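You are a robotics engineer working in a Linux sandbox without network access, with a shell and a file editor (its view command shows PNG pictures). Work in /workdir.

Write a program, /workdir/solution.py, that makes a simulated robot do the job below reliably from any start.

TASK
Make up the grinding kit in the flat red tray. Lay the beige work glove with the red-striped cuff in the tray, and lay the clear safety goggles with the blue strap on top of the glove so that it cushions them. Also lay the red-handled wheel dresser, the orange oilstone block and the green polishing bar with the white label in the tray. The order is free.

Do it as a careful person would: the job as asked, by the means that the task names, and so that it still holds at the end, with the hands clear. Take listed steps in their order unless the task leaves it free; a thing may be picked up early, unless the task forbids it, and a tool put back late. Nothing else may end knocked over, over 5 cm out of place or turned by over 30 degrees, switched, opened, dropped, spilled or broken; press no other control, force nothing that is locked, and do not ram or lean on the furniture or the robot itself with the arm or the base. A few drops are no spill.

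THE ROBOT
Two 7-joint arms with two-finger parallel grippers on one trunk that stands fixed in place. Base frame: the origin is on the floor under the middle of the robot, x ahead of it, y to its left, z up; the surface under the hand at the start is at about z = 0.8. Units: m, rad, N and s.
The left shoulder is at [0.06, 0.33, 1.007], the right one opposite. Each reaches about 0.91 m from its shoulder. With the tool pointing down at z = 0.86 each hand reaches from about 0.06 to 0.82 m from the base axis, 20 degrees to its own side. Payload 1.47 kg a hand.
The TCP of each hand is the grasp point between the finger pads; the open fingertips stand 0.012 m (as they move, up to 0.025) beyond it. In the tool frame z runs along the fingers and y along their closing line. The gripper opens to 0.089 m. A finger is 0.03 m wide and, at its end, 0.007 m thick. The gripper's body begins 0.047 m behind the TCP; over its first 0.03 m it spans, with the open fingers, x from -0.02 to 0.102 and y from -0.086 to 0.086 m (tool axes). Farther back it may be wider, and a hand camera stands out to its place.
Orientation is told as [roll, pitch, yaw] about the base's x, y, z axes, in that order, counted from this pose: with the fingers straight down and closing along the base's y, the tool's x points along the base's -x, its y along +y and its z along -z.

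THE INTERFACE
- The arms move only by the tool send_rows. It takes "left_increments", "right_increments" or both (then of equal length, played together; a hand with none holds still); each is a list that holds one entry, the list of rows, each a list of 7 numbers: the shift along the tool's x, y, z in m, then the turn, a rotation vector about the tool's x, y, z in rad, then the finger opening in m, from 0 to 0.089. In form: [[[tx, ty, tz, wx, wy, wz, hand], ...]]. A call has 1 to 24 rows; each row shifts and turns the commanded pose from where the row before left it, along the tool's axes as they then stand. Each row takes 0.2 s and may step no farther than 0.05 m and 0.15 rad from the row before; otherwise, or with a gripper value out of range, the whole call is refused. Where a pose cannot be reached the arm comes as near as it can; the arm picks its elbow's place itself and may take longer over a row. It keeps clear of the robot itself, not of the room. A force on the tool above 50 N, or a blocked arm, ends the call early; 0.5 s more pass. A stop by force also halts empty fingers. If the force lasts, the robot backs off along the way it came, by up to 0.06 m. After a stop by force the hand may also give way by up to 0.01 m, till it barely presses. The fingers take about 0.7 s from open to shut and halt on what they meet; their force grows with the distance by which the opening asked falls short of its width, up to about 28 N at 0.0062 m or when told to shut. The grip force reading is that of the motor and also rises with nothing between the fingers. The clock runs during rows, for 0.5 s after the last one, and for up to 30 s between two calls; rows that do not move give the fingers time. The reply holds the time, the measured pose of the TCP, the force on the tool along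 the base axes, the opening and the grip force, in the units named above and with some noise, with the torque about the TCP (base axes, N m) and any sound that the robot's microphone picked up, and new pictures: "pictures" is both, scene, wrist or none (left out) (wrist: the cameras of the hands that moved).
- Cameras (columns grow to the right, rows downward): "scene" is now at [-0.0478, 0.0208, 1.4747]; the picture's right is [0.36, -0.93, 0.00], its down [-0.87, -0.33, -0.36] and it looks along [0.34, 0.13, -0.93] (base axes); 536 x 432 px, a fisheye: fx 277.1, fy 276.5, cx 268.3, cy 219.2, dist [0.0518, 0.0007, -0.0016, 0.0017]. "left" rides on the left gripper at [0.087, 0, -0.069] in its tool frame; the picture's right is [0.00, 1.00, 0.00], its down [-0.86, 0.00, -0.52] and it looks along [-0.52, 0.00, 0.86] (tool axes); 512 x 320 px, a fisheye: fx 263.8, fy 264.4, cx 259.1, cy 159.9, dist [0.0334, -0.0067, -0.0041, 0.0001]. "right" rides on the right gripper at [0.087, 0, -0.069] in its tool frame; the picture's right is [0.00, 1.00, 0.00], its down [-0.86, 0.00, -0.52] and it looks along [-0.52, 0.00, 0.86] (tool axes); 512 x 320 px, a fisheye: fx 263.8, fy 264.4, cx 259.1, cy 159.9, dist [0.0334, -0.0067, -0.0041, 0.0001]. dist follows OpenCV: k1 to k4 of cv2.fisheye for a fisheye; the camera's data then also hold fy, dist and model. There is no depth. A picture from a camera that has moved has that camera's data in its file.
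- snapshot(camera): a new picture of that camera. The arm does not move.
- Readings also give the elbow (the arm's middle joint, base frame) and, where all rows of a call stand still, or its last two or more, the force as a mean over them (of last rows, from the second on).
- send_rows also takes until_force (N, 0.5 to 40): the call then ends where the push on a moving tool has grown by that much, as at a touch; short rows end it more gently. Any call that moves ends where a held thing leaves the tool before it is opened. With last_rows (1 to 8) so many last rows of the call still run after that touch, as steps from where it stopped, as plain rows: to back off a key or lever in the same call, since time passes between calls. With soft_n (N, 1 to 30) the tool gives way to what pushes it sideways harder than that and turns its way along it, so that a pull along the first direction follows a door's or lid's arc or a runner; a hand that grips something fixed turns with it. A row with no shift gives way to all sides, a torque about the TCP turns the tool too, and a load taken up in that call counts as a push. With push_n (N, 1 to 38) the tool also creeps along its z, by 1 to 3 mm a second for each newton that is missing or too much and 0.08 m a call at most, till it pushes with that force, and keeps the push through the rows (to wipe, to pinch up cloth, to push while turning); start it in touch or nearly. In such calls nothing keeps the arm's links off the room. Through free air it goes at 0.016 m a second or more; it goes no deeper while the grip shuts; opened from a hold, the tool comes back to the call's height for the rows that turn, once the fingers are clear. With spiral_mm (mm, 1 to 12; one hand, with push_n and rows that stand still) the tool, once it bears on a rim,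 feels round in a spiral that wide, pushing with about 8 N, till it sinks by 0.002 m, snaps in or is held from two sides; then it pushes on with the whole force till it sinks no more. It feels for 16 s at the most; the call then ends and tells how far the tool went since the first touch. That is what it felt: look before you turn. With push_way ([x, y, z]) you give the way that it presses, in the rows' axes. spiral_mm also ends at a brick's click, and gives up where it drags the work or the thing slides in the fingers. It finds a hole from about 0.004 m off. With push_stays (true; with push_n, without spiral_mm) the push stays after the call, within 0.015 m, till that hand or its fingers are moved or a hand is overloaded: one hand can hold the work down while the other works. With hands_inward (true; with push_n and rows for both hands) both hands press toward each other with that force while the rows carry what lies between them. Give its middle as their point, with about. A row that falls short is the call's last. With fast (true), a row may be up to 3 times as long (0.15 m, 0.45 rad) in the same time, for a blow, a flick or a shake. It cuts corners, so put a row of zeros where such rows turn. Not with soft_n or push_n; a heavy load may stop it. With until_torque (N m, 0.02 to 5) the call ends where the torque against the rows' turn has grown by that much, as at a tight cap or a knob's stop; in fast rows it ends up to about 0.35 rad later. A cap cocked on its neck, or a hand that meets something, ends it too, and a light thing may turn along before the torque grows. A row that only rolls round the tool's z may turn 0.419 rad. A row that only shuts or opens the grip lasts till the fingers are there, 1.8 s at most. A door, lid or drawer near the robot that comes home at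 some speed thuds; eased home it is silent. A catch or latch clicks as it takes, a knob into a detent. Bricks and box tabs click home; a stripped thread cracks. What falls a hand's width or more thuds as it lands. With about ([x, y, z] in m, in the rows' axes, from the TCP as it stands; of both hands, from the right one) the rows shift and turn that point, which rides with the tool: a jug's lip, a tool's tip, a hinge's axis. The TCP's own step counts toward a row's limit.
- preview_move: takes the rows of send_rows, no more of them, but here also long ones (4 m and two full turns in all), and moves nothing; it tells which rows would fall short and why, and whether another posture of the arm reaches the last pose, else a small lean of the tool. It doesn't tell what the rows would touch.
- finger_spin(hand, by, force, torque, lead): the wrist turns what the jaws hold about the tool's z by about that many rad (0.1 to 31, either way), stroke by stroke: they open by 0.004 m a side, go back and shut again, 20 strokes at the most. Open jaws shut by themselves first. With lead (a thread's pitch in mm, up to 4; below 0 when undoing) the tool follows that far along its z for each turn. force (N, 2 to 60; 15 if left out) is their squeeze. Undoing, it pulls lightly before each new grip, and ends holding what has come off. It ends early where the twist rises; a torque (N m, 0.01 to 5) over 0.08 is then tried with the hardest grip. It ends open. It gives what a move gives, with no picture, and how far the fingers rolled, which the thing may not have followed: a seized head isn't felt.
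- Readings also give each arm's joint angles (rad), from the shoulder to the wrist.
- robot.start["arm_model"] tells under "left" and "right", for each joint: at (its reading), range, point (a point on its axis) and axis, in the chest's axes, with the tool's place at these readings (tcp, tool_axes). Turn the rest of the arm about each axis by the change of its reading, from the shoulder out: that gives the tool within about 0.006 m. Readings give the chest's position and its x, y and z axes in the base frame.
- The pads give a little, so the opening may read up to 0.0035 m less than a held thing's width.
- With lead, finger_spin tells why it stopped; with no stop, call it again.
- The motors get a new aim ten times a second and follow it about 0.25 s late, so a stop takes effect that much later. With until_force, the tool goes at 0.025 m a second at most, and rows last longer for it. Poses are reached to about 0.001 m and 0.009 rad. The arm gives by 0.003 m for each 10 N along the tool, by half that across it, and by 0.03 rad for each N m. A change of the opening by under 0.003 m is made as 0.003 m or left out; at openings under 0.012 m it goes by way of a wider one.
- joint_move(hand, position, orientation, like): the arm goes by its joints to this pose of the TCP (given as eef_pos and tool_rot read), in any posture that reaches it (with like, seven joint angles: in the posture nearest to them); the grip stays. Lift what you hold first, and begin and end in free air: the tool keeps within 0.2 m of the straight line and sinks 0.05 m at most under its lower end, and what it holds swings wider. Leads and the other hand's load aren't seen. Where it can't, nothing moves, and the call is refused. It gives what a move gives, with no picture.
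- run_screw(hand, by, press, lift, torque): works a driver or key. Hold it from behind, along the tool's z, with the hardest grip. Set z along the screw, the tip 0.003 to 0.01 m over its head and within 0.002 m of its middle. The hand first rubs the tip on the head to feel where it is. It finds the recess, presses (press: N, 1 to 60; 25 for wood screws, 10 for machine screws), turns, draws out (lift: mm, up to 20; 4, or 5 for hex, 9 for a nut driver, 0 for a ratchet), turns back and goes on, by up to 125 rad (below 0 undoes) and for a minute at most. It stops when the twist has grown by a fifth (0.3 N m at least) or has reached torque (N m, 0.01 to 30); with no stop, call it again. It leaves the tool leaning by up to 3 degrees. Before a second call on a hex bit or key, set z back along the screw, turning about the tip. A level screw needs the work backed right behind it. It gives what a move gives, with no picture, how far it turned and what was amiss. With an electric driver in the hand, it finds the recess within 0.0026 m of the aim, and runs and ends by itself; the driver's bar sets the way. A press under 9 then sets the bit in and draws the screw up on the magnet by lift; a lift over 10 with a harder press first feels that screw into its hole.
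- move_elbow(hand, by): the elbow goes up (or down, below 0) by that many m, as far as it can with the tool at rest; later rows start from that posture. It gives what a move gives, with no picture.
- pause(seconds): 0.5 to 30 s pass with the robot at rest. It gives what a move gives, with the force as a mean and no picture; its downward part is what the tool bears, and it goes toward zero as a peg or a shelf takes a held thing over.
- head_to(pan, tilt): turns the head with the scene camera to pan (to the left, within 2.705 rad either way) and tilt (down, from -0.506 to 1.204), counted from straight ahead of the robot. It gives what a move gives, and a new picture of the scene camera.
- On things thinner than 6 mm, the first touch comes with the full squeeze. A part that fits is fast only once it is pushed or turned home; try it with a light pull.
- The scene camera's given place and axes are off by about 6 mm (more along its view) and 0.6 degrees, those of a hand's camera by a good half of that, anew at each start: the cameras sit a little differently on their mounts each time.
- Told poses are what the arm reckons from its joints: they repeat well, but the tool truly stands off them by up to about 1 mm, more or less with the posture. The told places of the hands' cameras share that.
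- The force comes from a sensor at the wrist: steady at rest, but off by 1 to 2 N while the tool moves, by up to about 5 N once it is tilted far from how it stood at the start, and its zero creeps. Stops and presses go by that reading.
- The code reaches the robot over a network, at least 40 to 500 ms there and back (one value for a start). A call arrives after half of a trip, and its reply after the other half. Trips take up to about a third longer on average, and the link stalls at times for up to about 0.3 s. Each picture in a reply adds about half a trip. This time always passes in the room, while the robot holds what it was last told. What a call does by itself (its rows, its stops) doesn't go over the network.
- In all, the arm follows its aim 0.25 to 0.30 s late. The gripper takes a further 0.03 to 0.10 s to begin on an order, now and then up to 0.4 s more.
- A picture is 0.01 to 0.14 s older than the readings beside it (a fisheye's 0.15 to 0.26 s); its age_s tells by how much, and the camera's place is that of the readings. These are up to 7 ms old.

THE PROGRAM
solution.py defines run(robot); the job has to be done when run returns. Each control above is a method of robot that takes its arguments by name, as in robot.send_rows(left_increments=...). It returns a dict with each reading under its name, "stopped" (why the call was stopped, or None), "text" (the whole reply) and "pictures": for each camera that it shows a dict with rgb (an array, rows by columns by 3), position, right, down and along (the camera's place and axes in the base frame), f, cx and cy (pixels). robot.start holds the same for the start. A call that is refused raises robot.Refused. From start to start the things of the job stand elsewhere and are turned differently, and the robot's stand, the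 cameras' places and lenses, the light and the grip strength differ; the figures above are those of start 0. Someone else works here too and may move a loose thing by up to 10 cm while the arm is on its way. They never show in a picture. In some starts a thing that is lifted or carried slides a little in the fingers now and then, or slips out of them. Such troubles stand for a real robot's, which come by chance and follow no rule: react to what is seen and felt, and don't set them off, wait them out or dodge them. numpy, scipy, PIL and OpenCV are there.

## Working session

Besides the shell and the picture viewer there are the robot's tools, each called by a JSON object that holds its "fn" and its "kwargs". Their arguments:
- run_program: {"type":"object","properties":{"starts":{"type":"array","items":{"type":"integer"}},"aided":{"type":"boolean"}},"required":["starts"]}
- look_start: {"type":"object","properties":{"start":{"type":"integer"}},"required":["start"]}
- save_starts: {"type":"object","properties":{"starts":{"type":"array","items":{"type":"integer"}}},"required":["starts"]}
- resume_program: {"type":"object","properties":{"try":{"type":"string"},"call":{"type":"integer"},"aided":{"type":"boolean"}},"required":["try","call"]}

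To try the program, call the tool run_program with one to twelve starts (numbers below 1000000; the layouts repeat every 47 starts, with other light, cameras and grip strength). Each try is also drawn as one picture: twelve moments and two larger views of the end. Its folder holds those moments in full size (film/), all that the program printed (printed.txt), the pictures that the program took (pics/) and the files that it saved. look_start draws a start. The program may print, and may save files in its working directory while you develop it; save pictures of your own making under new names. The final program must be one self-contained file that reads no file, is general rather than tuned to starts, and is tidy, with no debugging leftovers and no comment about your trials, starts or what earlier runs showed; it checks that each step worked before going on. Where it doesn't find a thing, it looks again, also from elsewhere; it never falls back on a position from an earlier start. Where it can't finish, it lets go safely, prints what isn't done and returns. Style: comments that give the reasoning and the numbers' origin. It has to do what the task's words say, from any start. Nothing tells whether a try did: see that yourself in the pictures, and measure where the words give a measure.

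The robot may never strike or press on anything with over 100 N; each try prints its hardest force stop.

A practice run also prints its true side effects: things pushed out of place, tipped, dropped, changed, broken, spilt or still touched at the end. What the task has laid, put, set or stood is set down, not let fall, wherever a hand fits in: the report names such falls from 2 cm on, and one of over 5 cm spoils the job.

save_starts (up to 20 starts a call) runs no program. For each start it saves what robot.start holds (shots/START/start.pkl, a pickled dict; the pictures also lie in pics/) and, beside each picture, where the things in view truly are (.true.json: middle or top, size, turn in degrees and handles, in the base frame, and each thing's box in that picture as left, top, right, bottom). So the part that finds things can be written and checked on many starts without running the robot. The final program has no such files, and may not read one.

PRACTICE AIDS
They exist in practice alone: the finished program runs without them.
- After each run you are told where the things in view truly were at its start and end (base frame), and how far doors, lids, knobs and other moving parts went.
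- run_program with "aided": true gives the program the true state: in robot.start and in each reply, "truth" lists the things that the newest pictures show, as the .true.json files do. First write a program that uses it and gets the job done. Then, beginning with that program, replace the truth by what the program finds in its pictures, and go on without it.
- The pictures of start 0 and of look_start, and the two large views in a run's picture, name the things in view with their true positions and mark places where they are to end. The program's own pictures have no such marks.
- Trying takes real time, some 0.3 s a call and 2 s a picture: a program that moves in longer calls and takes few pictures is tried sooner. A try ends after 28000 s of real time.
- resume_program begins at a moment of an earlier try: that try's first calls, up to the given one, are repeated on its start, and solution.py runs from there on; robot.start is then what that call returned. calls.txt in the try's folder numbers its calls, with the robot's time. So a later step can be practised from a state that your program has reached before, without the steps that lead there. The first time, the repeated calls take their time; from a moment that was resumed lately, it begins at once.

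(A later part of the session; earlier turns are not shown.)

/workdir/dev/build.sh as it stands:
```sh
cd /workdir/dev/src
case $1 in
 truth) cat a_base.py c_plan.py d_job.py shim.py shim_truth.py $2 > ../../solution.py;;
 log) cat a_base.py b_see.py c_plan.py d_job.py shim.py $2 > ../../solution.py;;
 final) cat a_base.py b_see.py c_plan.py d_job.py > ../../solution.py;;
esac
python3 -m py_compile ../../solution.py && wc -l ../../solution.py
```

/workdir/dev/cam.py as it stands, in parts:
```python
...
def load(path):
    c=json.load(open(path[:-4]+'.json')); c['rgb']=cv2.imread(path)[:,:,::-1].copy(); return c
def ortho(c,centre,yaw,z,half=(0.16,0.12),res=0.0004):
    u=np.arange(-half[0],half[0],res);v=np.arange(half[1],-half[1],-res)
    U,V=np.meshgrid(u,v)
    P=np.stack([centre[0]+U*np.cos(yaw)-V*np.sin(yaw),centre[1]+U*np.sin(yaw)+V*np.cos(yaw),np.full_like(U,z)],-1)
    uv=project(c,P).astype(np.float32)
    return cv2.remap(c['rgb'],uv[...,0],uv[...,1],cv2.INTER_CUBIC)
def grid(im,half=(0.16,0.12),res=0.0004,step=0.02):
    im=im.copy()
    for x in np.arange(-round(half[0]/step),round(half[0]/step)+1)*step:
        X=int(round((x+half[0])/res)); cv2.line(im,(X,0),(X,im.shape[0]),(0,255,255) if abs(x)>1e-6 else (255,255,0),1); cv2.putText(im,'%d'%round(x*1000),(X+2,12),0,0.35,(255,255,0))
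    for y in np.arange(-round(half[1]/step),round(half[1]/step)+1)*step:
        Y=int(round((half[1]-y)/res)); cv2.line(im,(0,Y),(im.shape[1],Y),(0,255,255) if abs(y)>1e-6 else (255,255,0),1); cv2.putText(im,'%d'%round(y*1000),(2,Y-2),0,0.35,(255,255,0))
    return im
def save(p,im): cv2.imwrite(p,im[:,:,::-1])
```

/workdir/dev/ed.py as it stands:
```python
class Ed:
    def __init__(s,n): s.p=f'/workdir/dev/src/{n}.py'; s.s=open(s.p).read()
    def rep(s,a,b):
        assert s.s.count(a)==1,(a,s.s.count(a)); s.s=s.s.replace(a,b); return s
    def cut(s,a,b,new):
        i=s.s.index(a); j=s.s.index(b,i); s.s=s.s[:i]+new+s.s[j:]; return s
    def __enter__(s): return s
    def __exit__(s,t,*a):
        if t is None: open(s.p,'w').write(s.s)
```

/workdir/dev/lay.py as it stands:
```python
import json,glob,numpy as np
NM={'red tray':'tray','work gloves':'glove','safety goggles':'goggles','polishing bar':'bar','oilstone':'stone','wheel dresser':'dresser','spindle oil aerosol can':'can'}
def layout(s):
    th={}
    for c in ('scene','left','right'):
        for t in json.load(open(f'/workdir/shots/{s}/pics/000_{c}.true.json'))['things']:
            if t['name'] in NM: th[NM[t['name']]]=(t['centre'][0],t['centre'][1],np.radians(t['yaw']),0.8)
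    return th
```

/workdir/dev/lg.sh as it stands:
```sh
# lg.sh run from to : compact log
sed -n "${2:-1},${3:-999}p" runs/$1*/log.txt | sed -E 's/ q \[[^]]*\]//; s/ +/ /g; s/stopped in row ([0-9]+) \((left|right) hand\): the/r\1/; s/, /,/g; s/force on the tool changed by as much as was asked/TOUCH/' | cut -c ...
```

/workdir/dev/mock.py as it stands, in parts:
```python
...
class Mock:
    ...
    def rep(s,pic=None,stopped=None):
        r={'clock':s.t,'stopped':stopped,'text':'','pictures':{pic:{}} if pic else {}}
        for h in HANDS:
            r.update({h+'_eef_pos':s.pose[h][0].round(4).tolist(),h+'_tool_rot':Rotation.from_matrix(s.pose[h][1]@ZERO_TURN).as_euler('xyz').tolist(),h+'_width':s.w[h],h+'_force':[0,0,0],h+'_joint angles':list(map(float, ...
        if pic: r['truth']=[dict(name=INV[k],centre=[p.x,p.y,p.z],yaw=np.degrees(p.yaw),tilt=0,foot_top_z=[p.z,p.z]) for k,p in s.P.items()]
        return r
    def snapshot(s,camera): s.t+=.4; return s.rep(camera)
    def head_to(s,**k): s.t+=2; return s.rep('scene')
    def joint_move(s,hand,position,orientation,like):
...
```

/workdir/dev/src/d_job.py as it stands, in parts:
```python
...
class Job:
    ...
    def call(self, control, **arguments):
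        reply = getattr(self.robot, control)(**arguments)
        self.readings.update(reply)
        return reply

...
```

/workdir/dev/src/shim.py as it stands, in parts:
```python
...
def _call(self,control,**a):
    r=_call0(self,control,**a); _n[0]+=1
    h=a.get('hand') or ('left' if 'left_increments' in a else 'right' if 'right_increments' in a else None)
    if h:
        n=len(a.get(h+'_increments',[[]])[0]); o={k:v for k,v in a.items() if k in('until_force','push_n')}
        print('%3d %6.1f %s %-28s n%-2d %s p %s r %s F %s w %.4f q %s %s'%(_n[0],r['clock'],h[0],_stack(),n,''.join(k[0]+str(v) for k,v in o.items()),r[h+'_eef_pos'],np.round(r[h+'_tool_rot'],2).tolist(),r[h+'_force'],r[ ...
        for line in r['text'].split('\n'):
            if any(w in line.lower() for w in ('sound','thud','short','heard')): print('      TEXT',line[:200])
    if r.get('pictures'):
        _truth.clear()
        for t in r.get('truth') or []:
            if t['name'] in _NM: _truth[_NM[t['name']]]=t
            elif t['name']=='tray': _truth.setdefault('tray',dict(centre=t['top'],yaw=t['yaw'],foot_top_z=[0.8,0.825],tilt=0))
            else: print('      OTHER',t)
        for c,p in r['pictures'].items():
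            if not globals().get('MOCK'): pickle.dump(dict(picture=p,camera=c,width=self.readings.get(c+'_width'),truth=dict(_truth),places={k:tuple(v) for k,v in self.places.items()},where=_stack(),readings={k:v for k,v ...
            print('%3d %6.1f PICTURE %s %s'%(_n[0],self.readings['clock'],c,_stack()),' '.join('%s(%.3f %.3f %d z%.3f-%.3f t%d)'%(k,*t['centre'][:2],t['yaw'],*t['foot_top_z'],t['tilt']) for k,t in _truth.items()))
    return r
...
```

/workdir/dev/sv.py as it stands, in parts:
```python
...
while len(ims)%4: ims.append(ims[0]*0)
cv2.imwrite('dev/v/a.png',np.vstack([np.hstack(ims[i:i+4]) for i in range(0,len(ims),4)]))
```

```bash
cd /workdir && cat > /tmp/ed2.py <<'EOF'
from ed import Ed
with Ed('d_job') as e:
    e.rep('''        picture = self.call('snapshot', camera=camera)['pictures'][camera]
''','''        self.call('pause', seconds=0.5)     # a picture is up to 0.26 s old: let the arm settle
        picture = self.call('snapshot', camera=camera)['pictures'][camera]
''')
EOF
PYTHONPATH=dev python3 /tmp/ed2.py; sed -i "s/    def head_to(s/    def pause(s,seconds): s.t+=seconds; return s.rep()\n    def head_to(s/" dev/mock.py; python3 dev/mock.py q 3 | head -3; bash dev/build.sh truth
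```

```text
== 3 ([], np.float64(260.07925325696374), 129) cpu 7
    PLAN glove left cost 1.0 open 0.089 pick [-0.   -0.26  3.14] hold [-0.   -0.44  3.14] at [ 0.105 -0.     0.035] spot [-0.025  0.02   3.142] target |   8   19.5 l reach<travel<view            n15  p [0.484, 0.2
    PLAN glove left cost 1.0 open 0.089 pick [-0.   -0.26  3.14] hold [-0.   -0.44  3.14] at [ 0.105 -0.     0.035] spot [-0.025  0.02   3.142] target |  11   23.4 l reach<travel<approach        n11  p [0.3096, 0.
1087 ../../solution.py
```

{"fn": "run_program", "kwargs": {"starts": [3,6,14,4], "aided": true}}

```text
start 3: the program ran to its end; ended at 337 s after 148 calls; force stops 0; side effects: none; picture: runs/023_start3/film.png
truly, at the start (base frame, m): work gloves middle [0.417, 0.233, 0.813], turned 174.0 degrees; tray top [0.568, -0.107, 0.802], turned -1.0 degrees; safety goggles middle [0.477, 0.438, 0.837], turned 23.0 degrees; wheel dresser middle [0.362, -0.338, 0.812], turned -168.0 degrees; oilstone middle [0.814, -0.398, 0.81], turned 107.0 degrees; polishing bar middle [0.721, 0.214, 0.815], turned 168.0 degrees; red tray middle [0.568, -0.107, 0.812], turned -1.0 degrees
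truly, at the end (base frame, m): work gloves middle [0.538, -0.063, 0.816], turned 168.0 degrees; tray top [0.569, -0.104, 0.802], turned -2.0 degrees; safety goggles middle [0.539, -0.064, 0.866], turned -98.0 degrees; wheel dresser middle [0.626, -0.201, 0.815], turned 178.0 degrees; oilstone middle [0.725, -0.108, 0.813], turned -92.0 degrees; polishing bar middle [0.446, -0.19, 0.818], turned 178.0 degrees
glove: the glove slipped out of the fingers
The kit is made up.

start 6: the program ran to its end; ended at 253 s after 120 calls; force stops 0; side effects: none; picture: runs/023_start6/film.png
truly, at the start (base frame, m): work gloves middle [0.43, 0.329, 0.813], turned 76.0 degrees; tray top [0.516, -0.146, 0.802], turned 2.0 degrees; safety goggles middle [0.803, 0.307, 0.837], turned 50.0 degrees; wheel dresser middle [0.568, -0.406, 0.812], turned 148.0 degrees; oilstone middle [0.83, -0.21, 0.81], turned -109.0 degrees; polishing bar middle [0.812, 0.076, 0.815], turned 117.0 degrees; red tray middle [0.516, -0.146, 0.812], turned 2.0 degrees
truly, at the end (base frame, m): work gloves middle [0.472, -0.137, 0.816], turned 164.0 degrees; tray top [0.516, -0.146, 0.802], turned 2.0 degrees; safety goggles middle [0.472, -0.141, 0.866], turned -107.0 degrees; wheel dresser middle [0.399, -0.258, 0.815], turned -178.0 degrees; oilstone middle [0.662, -0.202, 0.813], turned -86.0 degrees; polishing bar middle [0.67, -0.07, 0.818], turned 92.0 degrees
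The kit is made up.

start 14: the program ran to its end; ended at 314 s after 137 calls; force stops 0; side effects: none; picture: runs/023_start14/film.png
truly, at the start (base frame, m): work gloves middle [0.469, 0.253, 0.813], turned 90.0 degrees; tray top [0.665, -0.109, 0.802], turned 15.0 degrees; safety goggles middle [0.76, 0.349, 0.837], turned -179.0 degrees; wheel dresser middle [0.488, -0.395, 0.812], turned -18.0 degrees; oilstone middle [0.849, -0.398, 0.81], turned -156.0 degrees; polishing bar middle [0.631, 0.277, 0.815], turned 86.0 degrees; red tray middle [0.665, -0.109, 0.812], turned 15.0 degrees
truly, at the end (base frame, m): work gloves middle [0.702, -0.067, 0.816], turned 14.0 degrees; tray top [0.665, -0.11, 0.802], turned 16.0 degrees; safety goggles middle [0.701, -0.072, 0.866], turned 136.0 degrees; wheel dresser middle [0.692, -0.206, 0.815], turned 16.0 degrees; oilstone middle [0.544, -0.211, 0.813], turned -74.0 degrees; polishing bar middle [0.495, -0.084, 0.818], turned 106.0 degrees
The kit is made up.

start 4: the program crashed; ended at 261 s after 129 calls; force stops 0; side effects: none; picture: runs/023_start4/film.png
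truly, at the start (base frame, m): work gloves middle [0.46, 0.264, 0.813], turned 18.0 degrees; tray top [0.541, -0.133, 0.802], turned -76.0 degrees; safety goggles middle [0.771, 0.514, 0.837], turned 81.0 degrees; wheel dresser middle [0.434, -0.471, 0.812], turned -4.0 degrees; oilstone middle [0.841, -0.443, 0.81], turned -103.0 degrees; polishing bar middle [0.766, 0.297, 0.815], turned -61.0 degrees; red tray middle [0.541, -0.133, 0.812], turned -76.0 degrees
truly, at the end (base frame, m): work gloves middle [0.46, 0.264, 0.813], turned 18.0 degrees; tray top [0.541, -0.133, 0.802], turned -76.0 degrees; safety goggles middle [0.771, 0.514, 0.837], turned 81.0 degrees; wheel dresser middle [0.532, -0.284, 0.815], turned 14.0 degrees; oilstone middle [0.588, -0.023, 0.813], turned -76.0 degrees; polishing bar middle [0.503, -0.019, 0.818], turned -76.0 degrees; red tray middle [0.541, -0.133, 0.812], turned -76.0 degrees
glove: the fingers met something above the glove
glove: the fingers met something above the glove
glove: the fingers met something above the glove
glove: the fingers met something above the glove
glove: the fingers met something above the glove
stone: the stone slipped out of the fingers
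Traceback (most recent call last):
  File "solution.py", line 1070, in run
    with contextlib.redirect_stdout(buf): _run0(robot)
                                          ~~~~~^^^^^^^
  File "solution.py", line 1001, in run
    job.park(hand)
    ~~~~~~~~^^^^^^
  File "solution.py", line 723, in park
    self.call('joint_move', hand=hand, position=goal[0].tolist(), orientation=turn.tolist(),
    ~~~~~~~~~^^^^^^^^^^^^^^^^^^^^^^^^^^^^^^^^^^^^^^^^^^^^^^^^^^^^^^^^^^^^^^^^^^^^^^^^^^^^^^^
  File "solution.py", line 1019, in _call
    r=_call0(self,control,**a); _n[0]+=1
  File "solution.py", line 640, in call
    reply = getattr(self.robot, control)(**arguments)
Refused: it found no way there; nothing moved
```

```bash
cd /workdir; bash dev/lg.sh 023_start4 1 40 210; echo; tail -12 runs/023_start4/log.txt | cut -c1-260
```

```text
 1 3.9 l park<survey n0 p [0.1699,0.6203,1.1203] r [-0.0,0.0,-1.93] F [0.4,-0.1,0.3] w 0.0888 
 2 7.8 r park<survey n0 p [0.1694,-0.6202,1.1203] r [-0.0,-0.0,1.94] F [-0.2,-0.2,-0.1] w 0.0888 
 3 9.4 PICTURE scene survey glove(0.460 0.264 18 z0.800-0.826 t0) tray(0.541 -0.133 -76 z0.800-0.825 t0) goggles(0.771 0.514 81 z0.799-0.876 t1) dresser(0.434 -0.471 -4 z0.800-0.823 t0) stone(0.841 -0.443 -103 
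 4 15.3 l reach<travel<view n24 p [0.5403,0.0115,1.1134] r [0.09,-0.04,-1.93] F [0.1,-0.2,0.0] w 0.0888 
 5 16.6 l reach<travel<view n2 p [0.5563,-0.0152,1.1136] r [0.09,-0.04,-1.93] F [-0.2,-0.1,0.2] w 0.0888 
 7 18.0 PICTURE left look<view<inspect glove(0.460 0.264 18 z0.800-0.826 t0) tray(0.541 -0.133 -76 z0.800-0.825 t0) goggles(0.771 0.514 81 z0.799-0.876 t1) dresser(0.434 -0.471 -4 z0.800-0.823 t0) stone(0.841 -
 PLAN glove left cost 4.3 open 0.089 pick [0. 0.26 0. ] hold [0. 0.44 0. ] at [ 0.105 -0. 0.035] spot [-0.025 0.02 2.742] target 0.554 -0.104 81 (0.7s)
 8 22.4 l reach<travel<view n13 p [0.525,0.2846,1.0462] r [-0.0,-0.0,-2.83] F [-0.1,-0.4,-0.4] w 0.0888 
 10 23.7 PICTURE left look<view<inspect glove(0.460 0.264 18 z0.800-0.826 t0) tray(0.541 -0.133 -76 z0.800-0.825 t0) goggles(0.771 0.514 81 z0.799-0.876 t1) dresser(0.434 -0.471 -4 z0.800-0.823 t0) stone(0.841 
 PLAN glove left cost 4.3 open 0.089 pick [0. 0.26 0. ] hold [0. 0.44 0. ] at [ 0.105 -0. 0.035] spot [-0.025 0.02 2.742] target 0.554 -0.104 81 (0.4s)
 11 27.3 l reach<travel<approach n9 p [0.5515,0.323,0.8676] r [0.26,0.0,-2.82] F [-0.2,0.4,0.6] w 0.0888 
 13 28.6 PICTURE left look<approach<put glove(0.460 0.264 18 z0.800-0.826 t0) tray(0.541 -0.133 -76 z0.800-0.825 t0) goggles(0.771 0.514 81 z0.799-0.876 t1) dresser(0.434 -0.471 -4 z0.800-0.823 t0) stone(0.841 
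 14 30.9 l lower<descend<pinch_glove n10 u3.0 p [0.5519,0.3226,0.8498] r [0.26,0.0,-2.82] F [0.2,-0.9,1.5] w 0.0888 STOP r6 TOUCH; the commanded pose now li
glove: the fingers met something above the glove
 15 32.5 l let_go n4 p [0.5521,0.3232,0.9105] r [0.26,0.0,-2.83] F [0.1,0.0,0.3] w 0.0888 
 PLAN glove left cost 4.3 open 0.089 pick [0. 0.26 0. ] hold [0. 0.44 0. ] at [ 0.105 -0. 0.035] spot [-0.025 0.02 2.742] target 0.554 -0.104 81 (0.7s)
 16 35.5 l reach<travel<view n7 p [0.5235,0.2843,1.0464] r [0.0,0.0,-2.83] F [0.6,0.0,0.2] w 0.0888 
 18 36.7 PICTURE left look<view<inspect glove(0.460 0.264 18 z0.800-0.826 t0) tray(0.541 -0.133 -76 z0.800-0.825 t0) goggles(0.771 0.514 81 z0.799-0.876 t1) dresser(0.434 -0.471 -4 z0.800-0.823 t0) stone(0.841 
 PLAN glove left cost 4.3 open 0.089 pick [0. 0.26 0. ] hold [0. 0.44 0. ] at [ 0.105 -0. 0.035] spot [-0.025 0.02 2.742] target 0.554 -0.104 81 (0.4s)
 19 40.1 l reach<travel<approach n9 p [0.551,0.3231,0.8678] r [0.25,-0.0,-2.83] F [-0.2,-0.2,0.5] w 0.0888 
 21 41.3 PICTURE left look<approach<put glove(0.460 0.264 18 z0.800-0.826 t0) tray(0.541 -0.133 -76 z0.800-0.825 t0) goggles(0.771 0.514 81 z0.799-0.876 t1) dresser(0.434 -0.471 -4 z0.800-0.823 t0) stone(0.841 
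 22 43.7 l lower<descend<pinch_glove n10 u3.0 p [0.5515,0.3238,0.8494] r [0.25,-0.0,-2.83] F [-0.5,-0.6,1.5] w 0.0888 STOP r6 TOUCH; the commanded pose now li
glove: the fingers met something above the glove
 23 45.3 l let_go n4 p [0.5509,0.3236,0.9101] r [0.25,0.0,-2.83] F [0.4,0.2,0.3] w 0.0888 
 PLAN glove left cost 4.3 open 0.089 pick [0. 0.26 0. ] hold [0. 0.44 0. ] at [ 0.105 -0. 0.035] spot [-0.025 0.02 2.742] target 0.554 -0.104 81 (0.7s)
 24 48.2 l reach<travel<view n7 p [0.5239,0.2842,1.0465] r [0.0,0.0,-2.83] F [0.2,-0.3,0.3] w 0.0888 
 26 49.4 PICTURE left look<view<inspect glove(0.460 0.264 18 z0.800-0.826 t0) tray(0.541 -0.133 -76 z0.800-0.825 t0) goggles(0.771 0.514 81 z0.799-0.876 t1) dresser(0.434 -0.471 -4 z0.800-0.823 t0) stone(0.841 
 PLAN glove left cost 4.3 open 0.089 pick [0. 0.26 0. ] hold [0. 0.44 0. ] at [ 0.105 -0. 0.035] spot [-0.025 0.02 2.742] target 0.554 -0.104 81 (0.3s)
 27 52.9 l reach<travel<approach n9 p [0.5515,0.3235,0.8678] r [0.26,0.0,-2.82] F [0.1,0.3,0.4] w 0.0888 
 29 54.1 PICTURE left look<approach<put glove(0.460 0.264 18 z0.800-0.826 t0) tray(0.541 -0.133 -76 z0.800-0.825 t0) goggles(0.771 0.514 81 z0.799-0.876 t1) dresser(0.434 -0.471 -4 z0.800-0.823 t0) stone(0.841 
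 30 56.4 l lower<descend<pinch_glove n10 u3.0 p [0.5517,0.3233,0.8495] r [0.25,0.0,-2.82] F [-0.1,-0.7,2.0] w 0.0888 STOP r6 TOUCH; the commanded pose now li
glove: the fingers met something above the glove
 31 58.0 l let_go n4 p [0.5514,0.3238,0.9094] r [0.26,0.0,-2.83] F [0.3,0.0,0.5] w 0.0888 
 PLAN glove left cost 4.3 open 0.089 pick [0. 0.26 0. ] hold [0. 0.44 0. ] at [ 0.105 -0. 0.035] spot [-0.025 0.02 2.742] target 0.554 -0.104 81 (0.7s)
 32 60.9 l reach<travel<view n7 p [0.5241,0.2843,1.0474] r [-0.0,-0.0,-2.83] F [0.2,-0.3,0.1] w 0.0888 
 34 62.1 PICTURE left look<view<inspect glove(0.460 0.264 18 z0.800-0.826 t0) tray(0.541 -0.133 -76 z0.800-0.825 t0) goggles(0.771 0.514 81 z0.799-0.876 t1) dresser(0.434 -0.471 -4 z0.800-0.823 t0) stone(0.841 
 PLAN glove left cost 4.3 open 0.089 pick [0. 0.26 0. ] hold [0. 0.44 0. ] at [ 0.105 -0. 0.035] spot [-0.025 0.02 2.742] target 0.554 -0.104 81 (0.4s)
 35 65.5 l reach<travel<approach n9 p [0.5516,0.3235,0.868] r [0.25,0.0,-2.83] F [0.0,0.1,0.7] w 0.0888 
 37 66.8 PICTURE left look<approach<put glove(0.460 0.264 18 z0.800-0.826 t0) tray(0.541 -0.133 -76 z0.800-0.825 t0) goggles(0.771 0.514 81 z0.799-0.876 t1) dresser(0.434 -0.471 -4 z0.800-0.823 t0) stone(0.841 
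 38 69.1 l lower<descend<pinch_glove n10 u3.0 p [0.5519,0.3233,0.8495] r [0.25,0.0,-2.83] F [0.0,-0.5,1.9] w 0.0888 STOP r6 TOUCH; the commanded pose now li

116  235.5 r lower<descend<move_thing     n8  u3.0 p [0.4465, -0.4723, 0.8285] r [0.01, -0.0, 3.08] F [0.3, -0.1, -0.2] w 0.0524 q [-1.3, 0.1, 0.9, 2.4, -0.1, 0.7, -0.2] 
117  237.0 r set_fingers<grip<move_thing  n1   p [0.4466, -0.4723, 0.8287] r [0.0, -0.0, 3.07] F [-0.3, 0.0, -0.1] w 0.0232 q [-1.3, 0.1, 0.9, 2.4, -0.1, 0.7, -0.2] 
118  238.6 r haul<move_thing<put          n4   p [0.4465, -0.4732, 0.8735] r [0.0, -0.0, 3.07] F [0.1, 0.0, -2.2] w 0.0232 q [-1.2, -0.1, 0.9, 2.4, 0.1, 0.8, -0.3] 
119  240.0 r haul<carry<move_thing        n3   p [0.471, -0.4246, 0.8737] r [0.0, 0.0, -3.13] F [0.2, -0.4, -2.5] w 0.0232 q [-1.2, -0.1, 0.9, 2.4, 0.1, 0.8, -0.3] 
120  244.1 r haul<carry<move_thing        n3  u3.0 p [0.507, -0.3525, 0.8735] r [-0.0, -0.0, -3.02] F [-0.1, 0.2, -2.4] w 0.0232 q [-1.1, 0.1, 1.1, 2.3, -0.1, 0.8, -0.1] 
121  248.2 r haul<carry<move_thing        n3  u3.0 p [0.5446, -0.2813, 0.8731] r [0.0, -0.0, -2.9] F [0.1, -0.3, -1.9] w 0.0232 q [-0.9, 0.3, 1.0, 2.1, -0.4, 0.9, 0.1] 
122  249.2 r haul<carry<move_thing        n1  u3.0 p [0.5432, -0.2804, 0.8734] r [0.0, -0.0, -2.89] F [0.2, -0.1, -2.4] w 0.0232 q [-0.9, 0.3, 1.0, 2.1, -0.4, 0.9, 0.1] 
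123  252.1 r lower<move_thing<put         n10 u3.0 p [0.5446, -0.2807, 0.8315] r [0.0, -0.0, -2.9] F [-0.6, 0.0, 1.3] w 0.0232 q [-0.8, 0.4, 1.0, 2.1, -0.5, 0.8, 0.2] STOP stopped in row 10 (right hand): the force on the tool changed by as much as was asked; t
124  253.4 r set_fingers<move_thing<put   n1   p [0.5444, -0.2807, 0.8316] r [0.0, -0.0, -2.9] F [0.1, 0.2, -0.1] w 0.0376 q [-0.8, 0.4, 1.0, 2.1, -0.5, 0.8, 0.2] 
125  254.6 r reach<rise<move_thing        n2   p [0.5442, -0.2805, 0.869] r [0.0, 0.0, -2.9] F [0.2, 0.0, -0.4] w 0.0376 q [-0.9, 0.3, 1.0, 2.1, -0.4, 0.9, 0.1] 
126  258.5 r reach<travel<view            n13  p [0.6136, -0.1206, 1.1271] r [-0.02, 0.09, -2.9] F [0.2, 0.0, -0.4] w 0.0888 q [-0.2, 0.5, 1.0, 1.1, -0.5, 1.6, 0.4] 
128  259.7 PICTURE right look<view<inspect glove(0.460 0.264 18 z0.800-0.826 t0) tray(0.541 -0.133 -76 z0.800-0.825 t0) goggles(0.771 0.514 81 z0.799-0.876 t1) dresser(0.532 -0.284 14 z0.803-0.826 t0) stone(0.588 -0.023 -76 z0.803-0.823 t0) bar(0.503 -0.019 -7
```

```bash
cd /workdir && bash dev/lg.sh 023_start3 8 75 190
```

```text
 8 22.8 l reach<travel<view n15 p [0.4845,0.2262,1.0478] r [0.0,0.0,3.04] F [0.2,0.3,0.2] w 0.0888 
 10 24.2 PICTURE left look<view<inspect glove(0.417 0.233 174 z0.800-0.826 t0) tray(0.568 -0.107 -1 z0.800-0.825 t0) goggles(0.477 0.438 23 z0.799-0.876 t1) dresser(0.362 -0.338 -168 z0.800-
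 PLAN glove left cost 1.0 open 0.089 pick [-0. -0.26 3.14] hold [-0. -0.44 3.14] at [ 0.105 -0. 0.035] spot [-0.025 0.02 3.142] target 0.543 -0.087 179 (0.4s)
 11 28.2 l reach<travel<approach n11 p [0.3094,0.2165,0.8672] r [-0.26,-0.0,3.04] F [0.0,0.0,0.0] w 0.0888 
 13 29.5 PICTURE left look<approach<put glove(0.417 0.233 174 z0.800-0.826 t0) tray(0.568 -0.107 -1 z0.800-0.825 t0) goggles(0.477 0.438 23 z0.799-0.876 t1) dresser(0.362 -0.338 -168 z0.800-
 14 33.1 l lower<descend<pinch_glove n10 u3.0 p [0.31,0.2164,0.8258] r [-0.26,0.0,3.04] F [-1.1,0.6,1.1] w 0.0888 STOP r10 TOUCH; the commanded pose now l
 15 35.0 l reach<pinch_glove<move_glove n5 p [0.311,0.2314,0.8289] r [-0.25,0.0,3.04] F [-0.5,-0.5,-0.2] w 0.0888 
 16 38.5 l pinch_glove<move_glove<put n13 p8 p [0.3127,0.244,0.8338] r [-0.44,0.0,3.04] F [-1.2,-1.1,5.1] w 0.0540 
 17 40.4 l set_fingers<grip<pinch_glove n1 p [0.3124,0.243,0.8404] r [-0.46,0.01,3.04] F [-10.6,-0.5,26.2] w 0.0312 
 18 43.2 l haul<move_glove<put n10 p [0.3132,0.2485,0.9471] r [-0.43,-0.0,3.03] F [-0.3,0.6,-1.7] w 0.0304 
 19 44.8 l haul<carry<move_glove n3 p [0.3286,0.1998,0.947] r [-0.43,0.0,3.08] F [0.1,0.3,-1.3] w 0.0304 
 20 49.1 l haul<carry<move_glove n4 u3.0 p [0.3536,0.1175,0.9466] r [-0.44,0.0,-3.12] F [-0.3,0.4,-1.6] w 0.0304 
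 21 53.0 l haul<carry<move_glove n3 u3.0 p [0.3769,0.0454,0.9483] r [-0.43,-0.0,-3.04] F [-0.4,0.5,-1.5] w 0.0304 
 22 57.4 l haul<carry<move_glove n4 u3.0 p [0.402,-0.0386,0.9475] r [-0.44,-0.0,-2.96] F [-0.3,0.6,0.0] w 0.0040 STOP r4 held thing left the tool; the commanded pose is now the measured one
glove: the glove slipped out of the fingers
 23 58.7 l set_fingers<let_go n1 p [0.402,-0.0385,0.9475] r [-0.44,-0.0,-2.96] F [-0.1,0.5,-0.2] w 0.0180 
 24 65.0 l reach<travel<park n24 p [0.1797,0.5923,1.1137] r [-0.02,-0.0,-1.98] F [0.0,0.2,-0.5] w 0.0888 
 25 66.3 l reach<travel<park n2 p [0.1704,0.6189,1.1206] r [0.0,0.0,-1.94] F [0.0,0.3,0.1] w 0.0888 
 26 67.4 l park<survey<search n0 p [0.1704,0.6201,1.1198] r [0.0,0.0,-1.94] F [-0.1,0.3,0.0] w 0.0888 
 27 68.8 PICTURE scene survey<search<plan glove(0.504 -0.041 171 z0.803-0.829 t0) tray(0.568 -0.107 -1 z0.800-0.825 t0) goggles(0.477 0.438 23 z0.799-0.876 t1) dresser(0.362 -0.338 -168 z0.8
 PLAN glove left cost 2.5 open 0.089 pick [0. 0.26 0. ] hold [0. 0.44 0. ] at [ 0.105 -0. 0.035] spot [-0.025 0.02 3.142] target 0.543 -0.087 179 (13.1s)
 28 75.3 l reach<travel<view n24 p [0.3005,0.2926,1.0864] r [0.0,0.0,2.43] F [-0.1,0.3,-0.1] w 0.0888 
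 29 81.1 l reach<travel<view n24 p [0.4356,-0.0492,1.05] r [-0.0,0.0,0.43] F [0.0,0.5,0.2] w 0.0888 
 30 82.4 l reach<travel<view n2 p [0.4411,-0.0635,1.0483] r [-0.0,0.0,0.34] F [-0.1,0.5,-0.2] w 0.0888 
 32 83.8 PICTURE left look<view<inspect glove(0.504 -0.041 171 z0.803-0.829 t0) tray(0.568 -0.107 -1 z0.800-0.825 t0) goggles(0.477 0.438 23 z0.799-0.876 t1) dresser(0.362 -0.338 -168 z0.800
 PLAN glove left cost 2.5 open 0.089 pick [0. 0.26 0. ] hold [0. 0.44 0. ] at [ 0.105 -0. 0.035] spot [-0.025 0.02 3.142] target 0.543 -0.087 179 (0.5s)
 33 87.5 l reach<travel<approach n9 p [0.3955,-0.0525,0.871] r [0.26,0.0,-0.15] F [-0.2,0.1,-0.3] w 0.0888 
 35 88.8 PICTURE left look<approach<put glove(0.504 -0.041 171 z0.803-0.829 t0) tray(0.568 -0.107 -1 z0.800-0.825 t0) goggles(0.477 0.438 23 z0.799-0.876 t1) dresser(0.362 -0.338 -168 z0.800
 36 92.4 l lower<descend<pinch_glove n10 u3.0 p [0.3965,-0.0515,0.8293] r [0.26,0.0,-0.15] F [-0.2,0.3,0.6] w 0.0888 STOP r10 TOUCH; the commanded pose now l
 37 94.4 l reach<pinch_glove<move_glove n6 p [0.3978,-0.0376,0.833] r [0.26,0.0,-0.16] F [-0.7,-1.1,0.0] w 0.0888 
 38 98.0 l pinch_glove<move_glove<put n13 p8 p [0.4009,-0.0233,0.8381] r [0.43,-0.01,-0.16] F [-0.7,-0.6,1.4] w 0.0528 STOP r13 held thing left the tool; the commanded pose is now the measur
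 39 100.0 l set_fingers<grip<pinch_glove n1 p [0.4008,-0.0257,0.845] r [0.44,-0.01,-0.16] F [-2.6,0.3,13.0] w 0.0308 
 40 102.8 l haul<move_glove<put n10 p [0.4012,-0.0216,0.9531] r [0.43,-0.0,-0.16] F [-0.1,0.5,-2.0] w 0.0308 
 41 104.4 l haul<carry<move_glove n3 u3.0 p [0.4018,-0.0331,0.9495] r [0.43,-0.01,0.07] F [-0.5,0.4,-1.8] w 0.0308 
 42 105.7 l haul<carry<move_glove n2 u3.0 p [0.4023,-0.0385,0.9472] r [0.44,0.0,0.18] F [-0.1,0.8,-1.6] w 0.0308 
 43 110.8 l haul<move_glove<put n16 u9.0 p [0.4114,-0.0796,0.8807] r [0.44,-0.03,0.19] F [-0.3,0.5,-1.2] w 0.0308 STOP r12 TOUCH; the commanded pose now l
 44 112.2 l lower<move_glove<put n13 u3.0 p [0.4117,-0.0828,0.8783] r [0.45,-0.04,0.19] F [-0.3,1.0,0.4] w 0.0308 STOP r3 TOUCH; the commanded pose now li
 45 113.7 l set_fingers<move_glove<put n1 p [0.4122,-0.0829,0.8779] r [0.44,-0.02,0.19] F [-0.5,0.3,-0.4] w 0.0700 
 46 115.3 l reach<rise<move_glove n4 p [0.4111,-0.083,0.9589] r [0.44,-0.02,0.19] F [-0.2,0.7,-0.2] w 0.0700 
 47 118.0 l reach<travel<view n8 p [0.4438,-0.1079,1.1099] r [-0.08,-0.06,0.2] F [-0.4,0.5,0.0] w 0.0888 
 49 119.4 PICTURE left look<view<inspect glove(0.538 -0.063 168 z0.803-0.829 t0) tray(0.569 -0.104 -2 z0.800-0.825 t0) goggles(0.477 0.438 23 z0.799-0.876 t1) dresser(0.362 -0.338 -168 z0.80
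 ARRANGE from [-0.032 0.04 ] 170 None (1.5s)
 PLAN bar left cost 0.0 open 0.065 pick [0. 0. 3.14] hold [0. 0. 3.14] at [0. 0. 0.029] spot [-0.12 -0.09 3.142] target 0.446 -0.190 178 (0.5s)
 50 127.7 l reach<travel<view n24 p [0.7181,0.1987,0.9686] r [-0.0,0.1,2.82] F [-0.2,0.6,0.1] w 0.0888 
 51 129.0 l reach<travel<view n2 p [0.7297,0.2119,0.9616] r [0.0,0.1,2.93] F [-0.4,0.8,-0.4] w 0.0888 
 53 130.3 PICTURE left look<view<inspect glove(0.538 -0.063 168 z0.803-0.829 t0) tray(0.569 -0.104 -2 z0.800-0.825 t0) goggles(0.477 0.438 23 z0.799-0.876 t1) dresser(0.362 -0.338 -168 z0.80
 PLAN bar left cost 0.0 open 0.065 pick [0. 0. 3.14] hold [0. 0. 3.14] at [0. 0. 0.029] spot [-0.12 -0.09 3.142] target 0.446 -0.190 178 (0.5s)
 54 133.8 l reach<travel<approach n5 p [0.7214,0.2147,0.873] r [-0.0,-0.0,2.93] F [0.1,0.4,-0.2] w 0.0648 
 56 135.2 PICTURE left look<approach<put glove(0.538 -0.063 168 z0.803-0.829 t0) tray(0.569 -0.104 -2 z0.800-0.825 t0) goggles(0.477 0.438 23 z0.799-0.876 t1) dresser(0.362 -0.338 -168 z0.80
 57 138.5 l lower<descend<move_thing n9 u3.0 p [0.721,0.2139,0.8288] r [0.0,0.0,2.93] F [-0.3,0.3,-0.4] w 0.0648 
 58 140.0 l set_fingers<grip<move_thing n1 p [0.721,0.2139,0.8289] r [0.0,0.0,2.93] F [-0.4,0.3,-0.3] w 0.0352 
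 59 141.8 l haul<move_thing<put n4 p [0.7214,0.2132,0.874] r [0.0,0.0,2.93] F [-0.1,0.4,-1.5] w 0.0352 
 60 143.7 l haul<carry<move_thing n4 p [0.6871,0.1626,0.8743] r [0.0,0.0,2.96] F [0.2,0.6,-1.2] w 0.0352 
 61 147.8 l haul<carry<move_thing n4 u3.0 p [0.6411,0.0957,0.8729] r [-0.0,0.0,2.98] F [-0.1,0.6,-2.0] w 0.0352 
 62 151.9 l haul<carry<move_thing n4 u3.0 p [0.595,0.0284,0.8742] r [-0.0,0.0,3.01] F [-0.1,0.4,-1.5] w 0.0352 
 63 156.8 l haul<carry<move_thing n5 u3.0 p [0.5389,-0.0557,0.8744] r [0.0,0.0,3.05] F [0.1,0.6,-1.3] w 0.0352 
 64 161.0 l haul<carry<move_thing n4 u3.0 p [0.4911,-0.122,0.8743] r [-0.0,-0.01,3.07] F [-0.3,0.7,-1.7] w 0.0352 
 65 165.2 l haul<carry<move_thing n4 u3.0 p [0.4463,-0.1907,0.8741] r [0.0,0.01,3.11] F [-0.2,0.9,-1.3] w 0.0352 
 66 166.2 l haul<carry<move_thing n1 u3.0 p [0.4461,-0.1896,0.8746] r [0.0,0.0,3.11] F [0.2,1.0,-1.2] w 0.0352 
 67 169.2 l lower<move_thing<put n10 u3.0 p [0.446,-0.1893,0.8322] r [0.0,0.0,3.11] F [-0.3,0.5,-1.6] w 0.0348 STOP r10 TOUCH; the commanded pose now l
 68 170.5 l set_fingers<move_thing<put n1 p [0.4461,-0.1895,0.8325] r [0.0,0.0,3.11] F [-0.3,0.5,-0.3] w 0.0492 
 69 172.2 l reach<rise<move_thing n3 p [0.446,-0.1899,0.8764] r [-0.0,-0.01,3.11] F [-0.5,0.5,0.0] w 0.0492 
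 70 176.1 l reach<travel<view n13 p [0.5757,-0.0254,1.1268] r [0.26,0.31,-3.13] F [-0.1,0.9,0.1] w 0.0888 
 72 177.4 PICTURE left look<view<inspect glove(0.538 -0.063 168 z0.803-0.829 t0) tray(0.569 -0.104 -2 z0.800-0.825 t0) goggles(0.477 0.438 23 z0.799-0.876 t1) dresser(0.362 -0.338 -168 z0.80
 PLAN stone right cost 2.1 open 0.070 pick [ 0.45 -0.09 3.14] hold [ 0.45 -0.04 3.14] at [0.011 0.001 0.033] spot [ 0.156 -0. 4.712] target 0.725 -0.109 -91 (0.4s)
 73 182.0 l park<view<inspect n0 p [0.1704,0.6204,1.12] r [0.0,0.0,-1.94] F [0.0,0.5,-0.4] w 0.0888 
 74 187.7 r reach<travel<view n24 p [0.7517,-0.424,0.9575] r [-0.27,0.1,1.82] F [-0.1,0.3,0.0] w 0.0888 
 75 189.0 r reach<travel<view n2 p [0.7761,-0.4149,0.9498] r [-0.28,0.1,1.81] F [-0.1,0.3,-0.3] w 0.0888 
```

View /workdir/runs/023_start6/film.png

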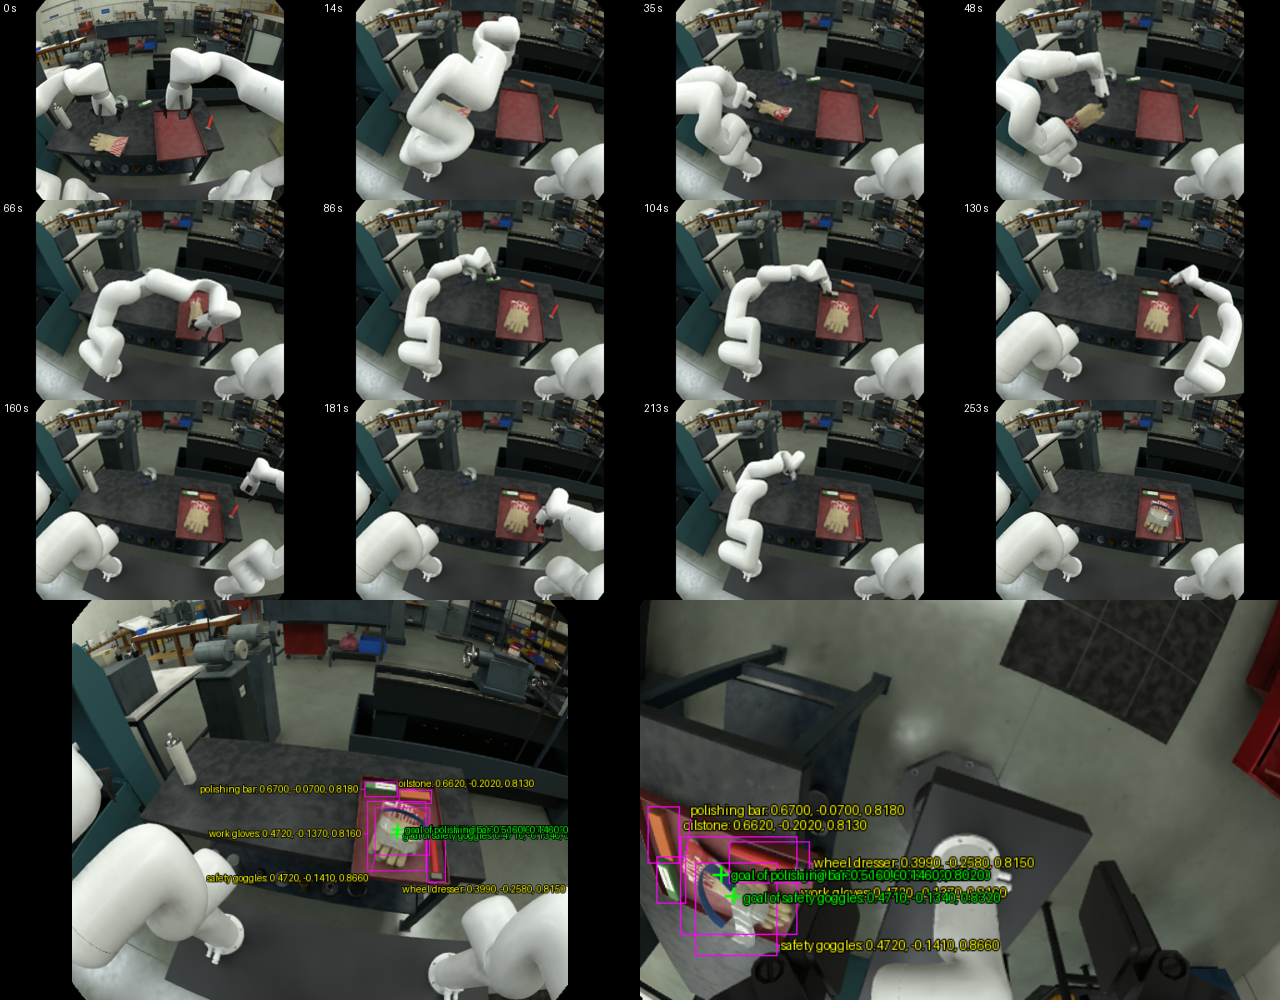

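```bash
cd /workdir && grep -h -A14 "descend<pinch" runs/023_start6/log.txt runs/023_start14/log.txt | sed -E 's/ q \[[^]]*\]//; s/ +/ /g; s/stopped in row ([0-9]+) \((left|right) hand\): the/r\1/; s/, /,/g; s/force on the tool changed by as much as was asked/TOUCH/' | cut -c1-170; grep -h "ARRANGE\|slide_glove" runs/023_start{6,14}/log.txt | cut -c1-200
cat > dev/gview.py <<'EOF'
import sys,pickle,glob; sys.path.insert(0,'dev')
from cam import *
ims=[]
for f in sys.argv[2:]:
    d=pickle.load(open(f,'rb')); t=d['truth'][sys.argv[1]]
    im=ortho(d['picture'],t['centre'],np.radians(t['yaw']),t['foot_top_z'][1]-0.004,res=0.0006)
    im=grid(im,res=0.0006); cv2.putText(im,f[5:],(5,390),0,0.45,(255,255,255)); ims.append(im)
while len(ims)%2: ims.append(ims[0]*0)
save('dev/v/a.png',np.vstack([np.hstack(ims[i:i+2]) for i in range(0,len(ims),2)]))
EOF
python3 dev/gview.py glove runs/023_start{4,3,6,14}/view_01[01]_*.pkl; ls runs/023_start{4,3,6,14}/view_01*
```

```text
 14 30.2 l lower<descend<pinch_glove n10 u3.0 p [0.4292,0.4382,0.8277] r [0.26,-0.14,-1.86] F [-1.5,-1.5,2.2] w 0.0888 STOP r10 TOUCH; the commanded pose now l
 15 32.1 l reach<pinch_glove<move_glove n6 p [0.444,0.4372,0.8309] r [0.26,-0.14,-1.85] F [-0.7,0.0,0.0] w 0.0888 
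 16 35.4 l pinch_glove<move_glove<put n13 p8 p [0.4593,0.4345,0.8356] r [0.45,-0.13,-1.88] F [-1.9,0.4,6.2] w 0.0524 
 17 37.1 l set_fingers<grip<pinch_glove n1 p [0.4639,0.4339,0.8419] r [0.47,-0.12,-1.89] F [0.5,-5.0,18.5] w 0.0304 
 18 39.8 l haul<move_glove<put n10 p [0.4616,0.434,0.9486] r [0.44,-0.13,-1.88] F [-0.2,0.0,-1.7] w 0.0299 
 19 41.6 l haul<carry<move_glove n5 p [0.453,0.3938,0.9491] r [0.45,-0.14,-2.25] F [0.2,0.2,-1.8] w 0.0299 
 20 43.6 l haul<carry<move_glove n6 p [0.4389,0.3317,0.9486] r [0.44,-0.13,-2.8] F [-0.2,0.2,-1.5] w 0.0299 
 21 45.5 l haul<carry<move_glove n6 p [0.4259,0.2695,0.9484] r [0.44,-0.14,2.93] F [0.0,-0.4,-1.7] w 0.0299 
 22 47.5 l haul<carry<move_glove n6 p [0.412,0.2082,0.9492] r [0.44,-0.13,2.37] F [0.3,0.0,-2.0] w 0.0299 
 23 49.4 l haul<carry<move_glove n6 p [0.3994,0.1467,0.9495] r [0.44,-0.14,1.82] F [0.1,0.2,-1.2] w 0.0299 
 24 51.3 l haul<carry<move_glove n6 p [0.385,0.0857,0.9491] r [0.44,-0.13,1.26] F [-0.2,-0.3,-1.2] w 0.0297 
 25 54.5 l haul<carry<move_glove n6 u3.0 p [0.3722,0.0228,0.95] r [0.44,-0.14,0.71] F [-0.1,-0.1,-1.5] w 0.0297 
 26 57.8 l haul<carry<move_glove n6 u3.0 p [0.3588,-0.0377,0.9498] r [0.44,-0.13,0.16] F [-0.1,-0.8,-1.7] w 0.0297 
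 27 59.5 l haul<carry<move_glove n3 u3.0 p [0.3545,-0.0582,0.9498] r [0.44,-0.14,-0.04] F [0.2,-0.3,-1.6] w 0.0297 
 28 64.5 l haul<move_glove<put n16 u9.0 p [0.3569,-0.1036,0.8803] r [0.45,-0.16,-0.03] F [0.1,-0.1,-1.1] w 0.0297 STOP r12 TOUCH; the commanded pose now l
--
 16 38.3 r lower<descend<pinch_glove n10 u3.0 p [0.441,0.3555,0.8301] r [0.27,0.29,-1.49] F [-0.2,-0.1,1.8] w 0.0887 STOP r10 TOUCH; the commanded pose now 
 17 40.0 r reach<pinch_glove<move_glove n5 p [0.457,0.3536,0.8335] r [0.26,0.29,-1.49] F [-0.2,0.3,0.9] w 0.0887 
 18 43.4 r pinch_glove<move_glove<put n13 p8 p [0.4733,0.3555,0.8427] r [0.49,0.28,-1.43] F [2.0,2.9,9.3] w 0.0568 
 19 44.5 r set_fingers<grip<pinch_glove n1 p [0.4758,0.3549,0.8475] r [0.5,0.28,-1.43] F [6.2,5.1,12.9] w 0.0493 
 20 48.1 r haul<move_glove<put n10 p [0.476,0.3543,0.9475] r [0.46,0.27,-1.44] F [0.7,-0.2,-0.5] w 0.0316 
 21 49.5 r haul<carry<move_glove n3 p [0.5015,0.3143,0.9485] r [0.46,0.28,-1.53] F [0.7,0.1,-0.2] w 0.0313 
 22 54.1 r haul<carry<move_glove n4 u3.0 p [0.5527,0.2338,0.9485] r [0.46,0.27,-1.72] F [1.2,0.0,0.7] w 0.0313 
 23 58.6 r haul<carry<move_glove n4 u3.0 p [0.6047,0.1544,0.9485] r [0.45,0.27,-1.9] F [0.4,0.0,0.4] w 0.0303 
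 24 62.4 r haul<carry<move_glove n3 u3.0 p [0.6344,0.1069,0.9691] r [0.46,0.28,-2.0] F [0.9,-0.6,-0.5] w 0.0299 
 25 66.5 r haul<carry<move_glove n3 u3.0 p [0.679,0.0378,0.9702] r [0.45,0.27,-2.17] F [1.2,-0.8,-0.7] w 0.0299 
 26 70.6 r haul<carry<move_glove n3 u3.0 p [0.7246,-0.0333,0.9699] r [0.46,0.27,-2.33] F [0.9,-0.9,-1.3] w 0.0299 
 27 74.6 r haul<carry<move_glove n3 u3.0 p [0.7689,-0.1019,0.9713] r [0.45,0.27,-2.5] F [1.0,-0.7,-1.3] w 0.0299 
 28 76.7 r haul<carry<move_glove n2 u3.0 p [0.7833,-0.1269,0.9722] r [0.46,0.27,-2.55] F [0.6,-0.7,-1.5] w 0.0299 
 29 81.6 r haul<move_glove<put n18 u9.0 p [0.7717,-0.1031,0.8938] r [0.47,0.26,-2.54] F [0.7,-1.2,1.0] w 0.0309 STOP r12 TOUCH; the commanded pose now 
 30 82.8 r lower<move_glove<put n16 u3.0 p [0.7705,-0.1026,0.8944] r [0.47,0.26,-2.54] F [0.4,-1.3,1.0] w 0.0309 STOP r3 TOUCH; the commanded pose now l
    ARRANGE from [-0.044  0.011] 162 None (1.4s)
    ARRANGE from [-0.009 -0.042] -13 ('left', np.float64(9.4), array([0.053, 0.05 , 0.   ])) (1.3s)
 36   95.1 r park<slide_glove<arrange_glove n0   p [0.1707, -0.62, 1.1198] r [0.0, -0.0, 1.94] F [0.4, -0.3, 0.2] w 0.0887 q [-1.2, -0.5, 0.0, 2.1, 0.0, 1.6, -0.0] 
 37  101.1 l reach<travel<slide_glove     n24  p [0.6278, -0.113, 0.9024] r [0.01, 0.43, 2.12] F [0.1, -0.1, 0.6] w 0.0700 q [-2.1, -0.8, 2.5, 1.4, 0.8, 0.8, -0.9] 
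 38  102.2 l reach<travel<slide_glove     n2   p [0.6471, -0.1436, 0.8925] r [0.0, 0.45, 2.01] F [-0.1, 0.2, -0.2] w 0.0700 q [-2.2, -0.9, 2.6, 1.2, 0.9, 0.9, -0.9] 
 39  104.9 l lower<slide_glove<arrange_glove n9  u3.0 p [0.6481, -0.1442, 0.8527] r [0.0, 0.45, 2.01] F [-1.0, 0.2, 1.1] w 0.0700 q [-2.2, -1.0, 2.6, 1.2, 0.9, 0.8, -1.0] STOP stopped in row 9 (left h
 40  110.4 l slide_glove<arrange_glove<put n24 p6 p [0.683, -0.0511, 0.8522] r [0.0, 0.47, 2.25] F [-1.1, -4.6, 9.9] w 0.0711 q [-2.2, -0.9, 2.5, 1.4, 1.0, 0.7, -1.0] 
 41  111.6 l reach<rise<slide_glove       n3   p [0.6823, -0.0474, 0.8689] r [-0.0, 0.45, 2.24] F [-0.1, -0.1, 0.0] w 0.0700 q [-2.2, -0.8, 2.5, 1.4, 1.0, 0.8, -0.9] STOP stopped in row 3 (left hand):
 42  112.7 l reach<rise<slide_glove       n2   p [0.6832, -0.0509, 0.8922] r [0.0, 0.47, 2.25] F [-0.2, -0.1, 0.1] w 0.0700 q [-2.1, -0.8, 2.4, 1.4, 1.0, 0.8, -0.9] 
    ARRANGE from [0.047 0.031] -2 None (1.3s)
runs/023_start14/view_012_right.pkl
runs/023_start14/view_015_right.pkl
runs/023_start3/view_010_left.pkl
runs/023_start3/view_013_left.pkl
runs/023_start4/view_010_left.pkl
runs/023_start4/view_013_left.pkl
runs/023_start4/view_018_left.pkl
runs/023_start6/view_010_left.pkl
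runs/023_start6/view_013_left.pklTraceback (most recent call last):
  File "/workdir/dev/gview.py", line 5, in <module>
    d=pickle.load(open(f,'rb')); t=d['truth'][sys.argv[1]]
                  ~~~~^^^^^^^^
FileNotFoundError: [Errno 2] No such file or directory: 'runs/023_start14/view_01[01]_*.pkl'
```

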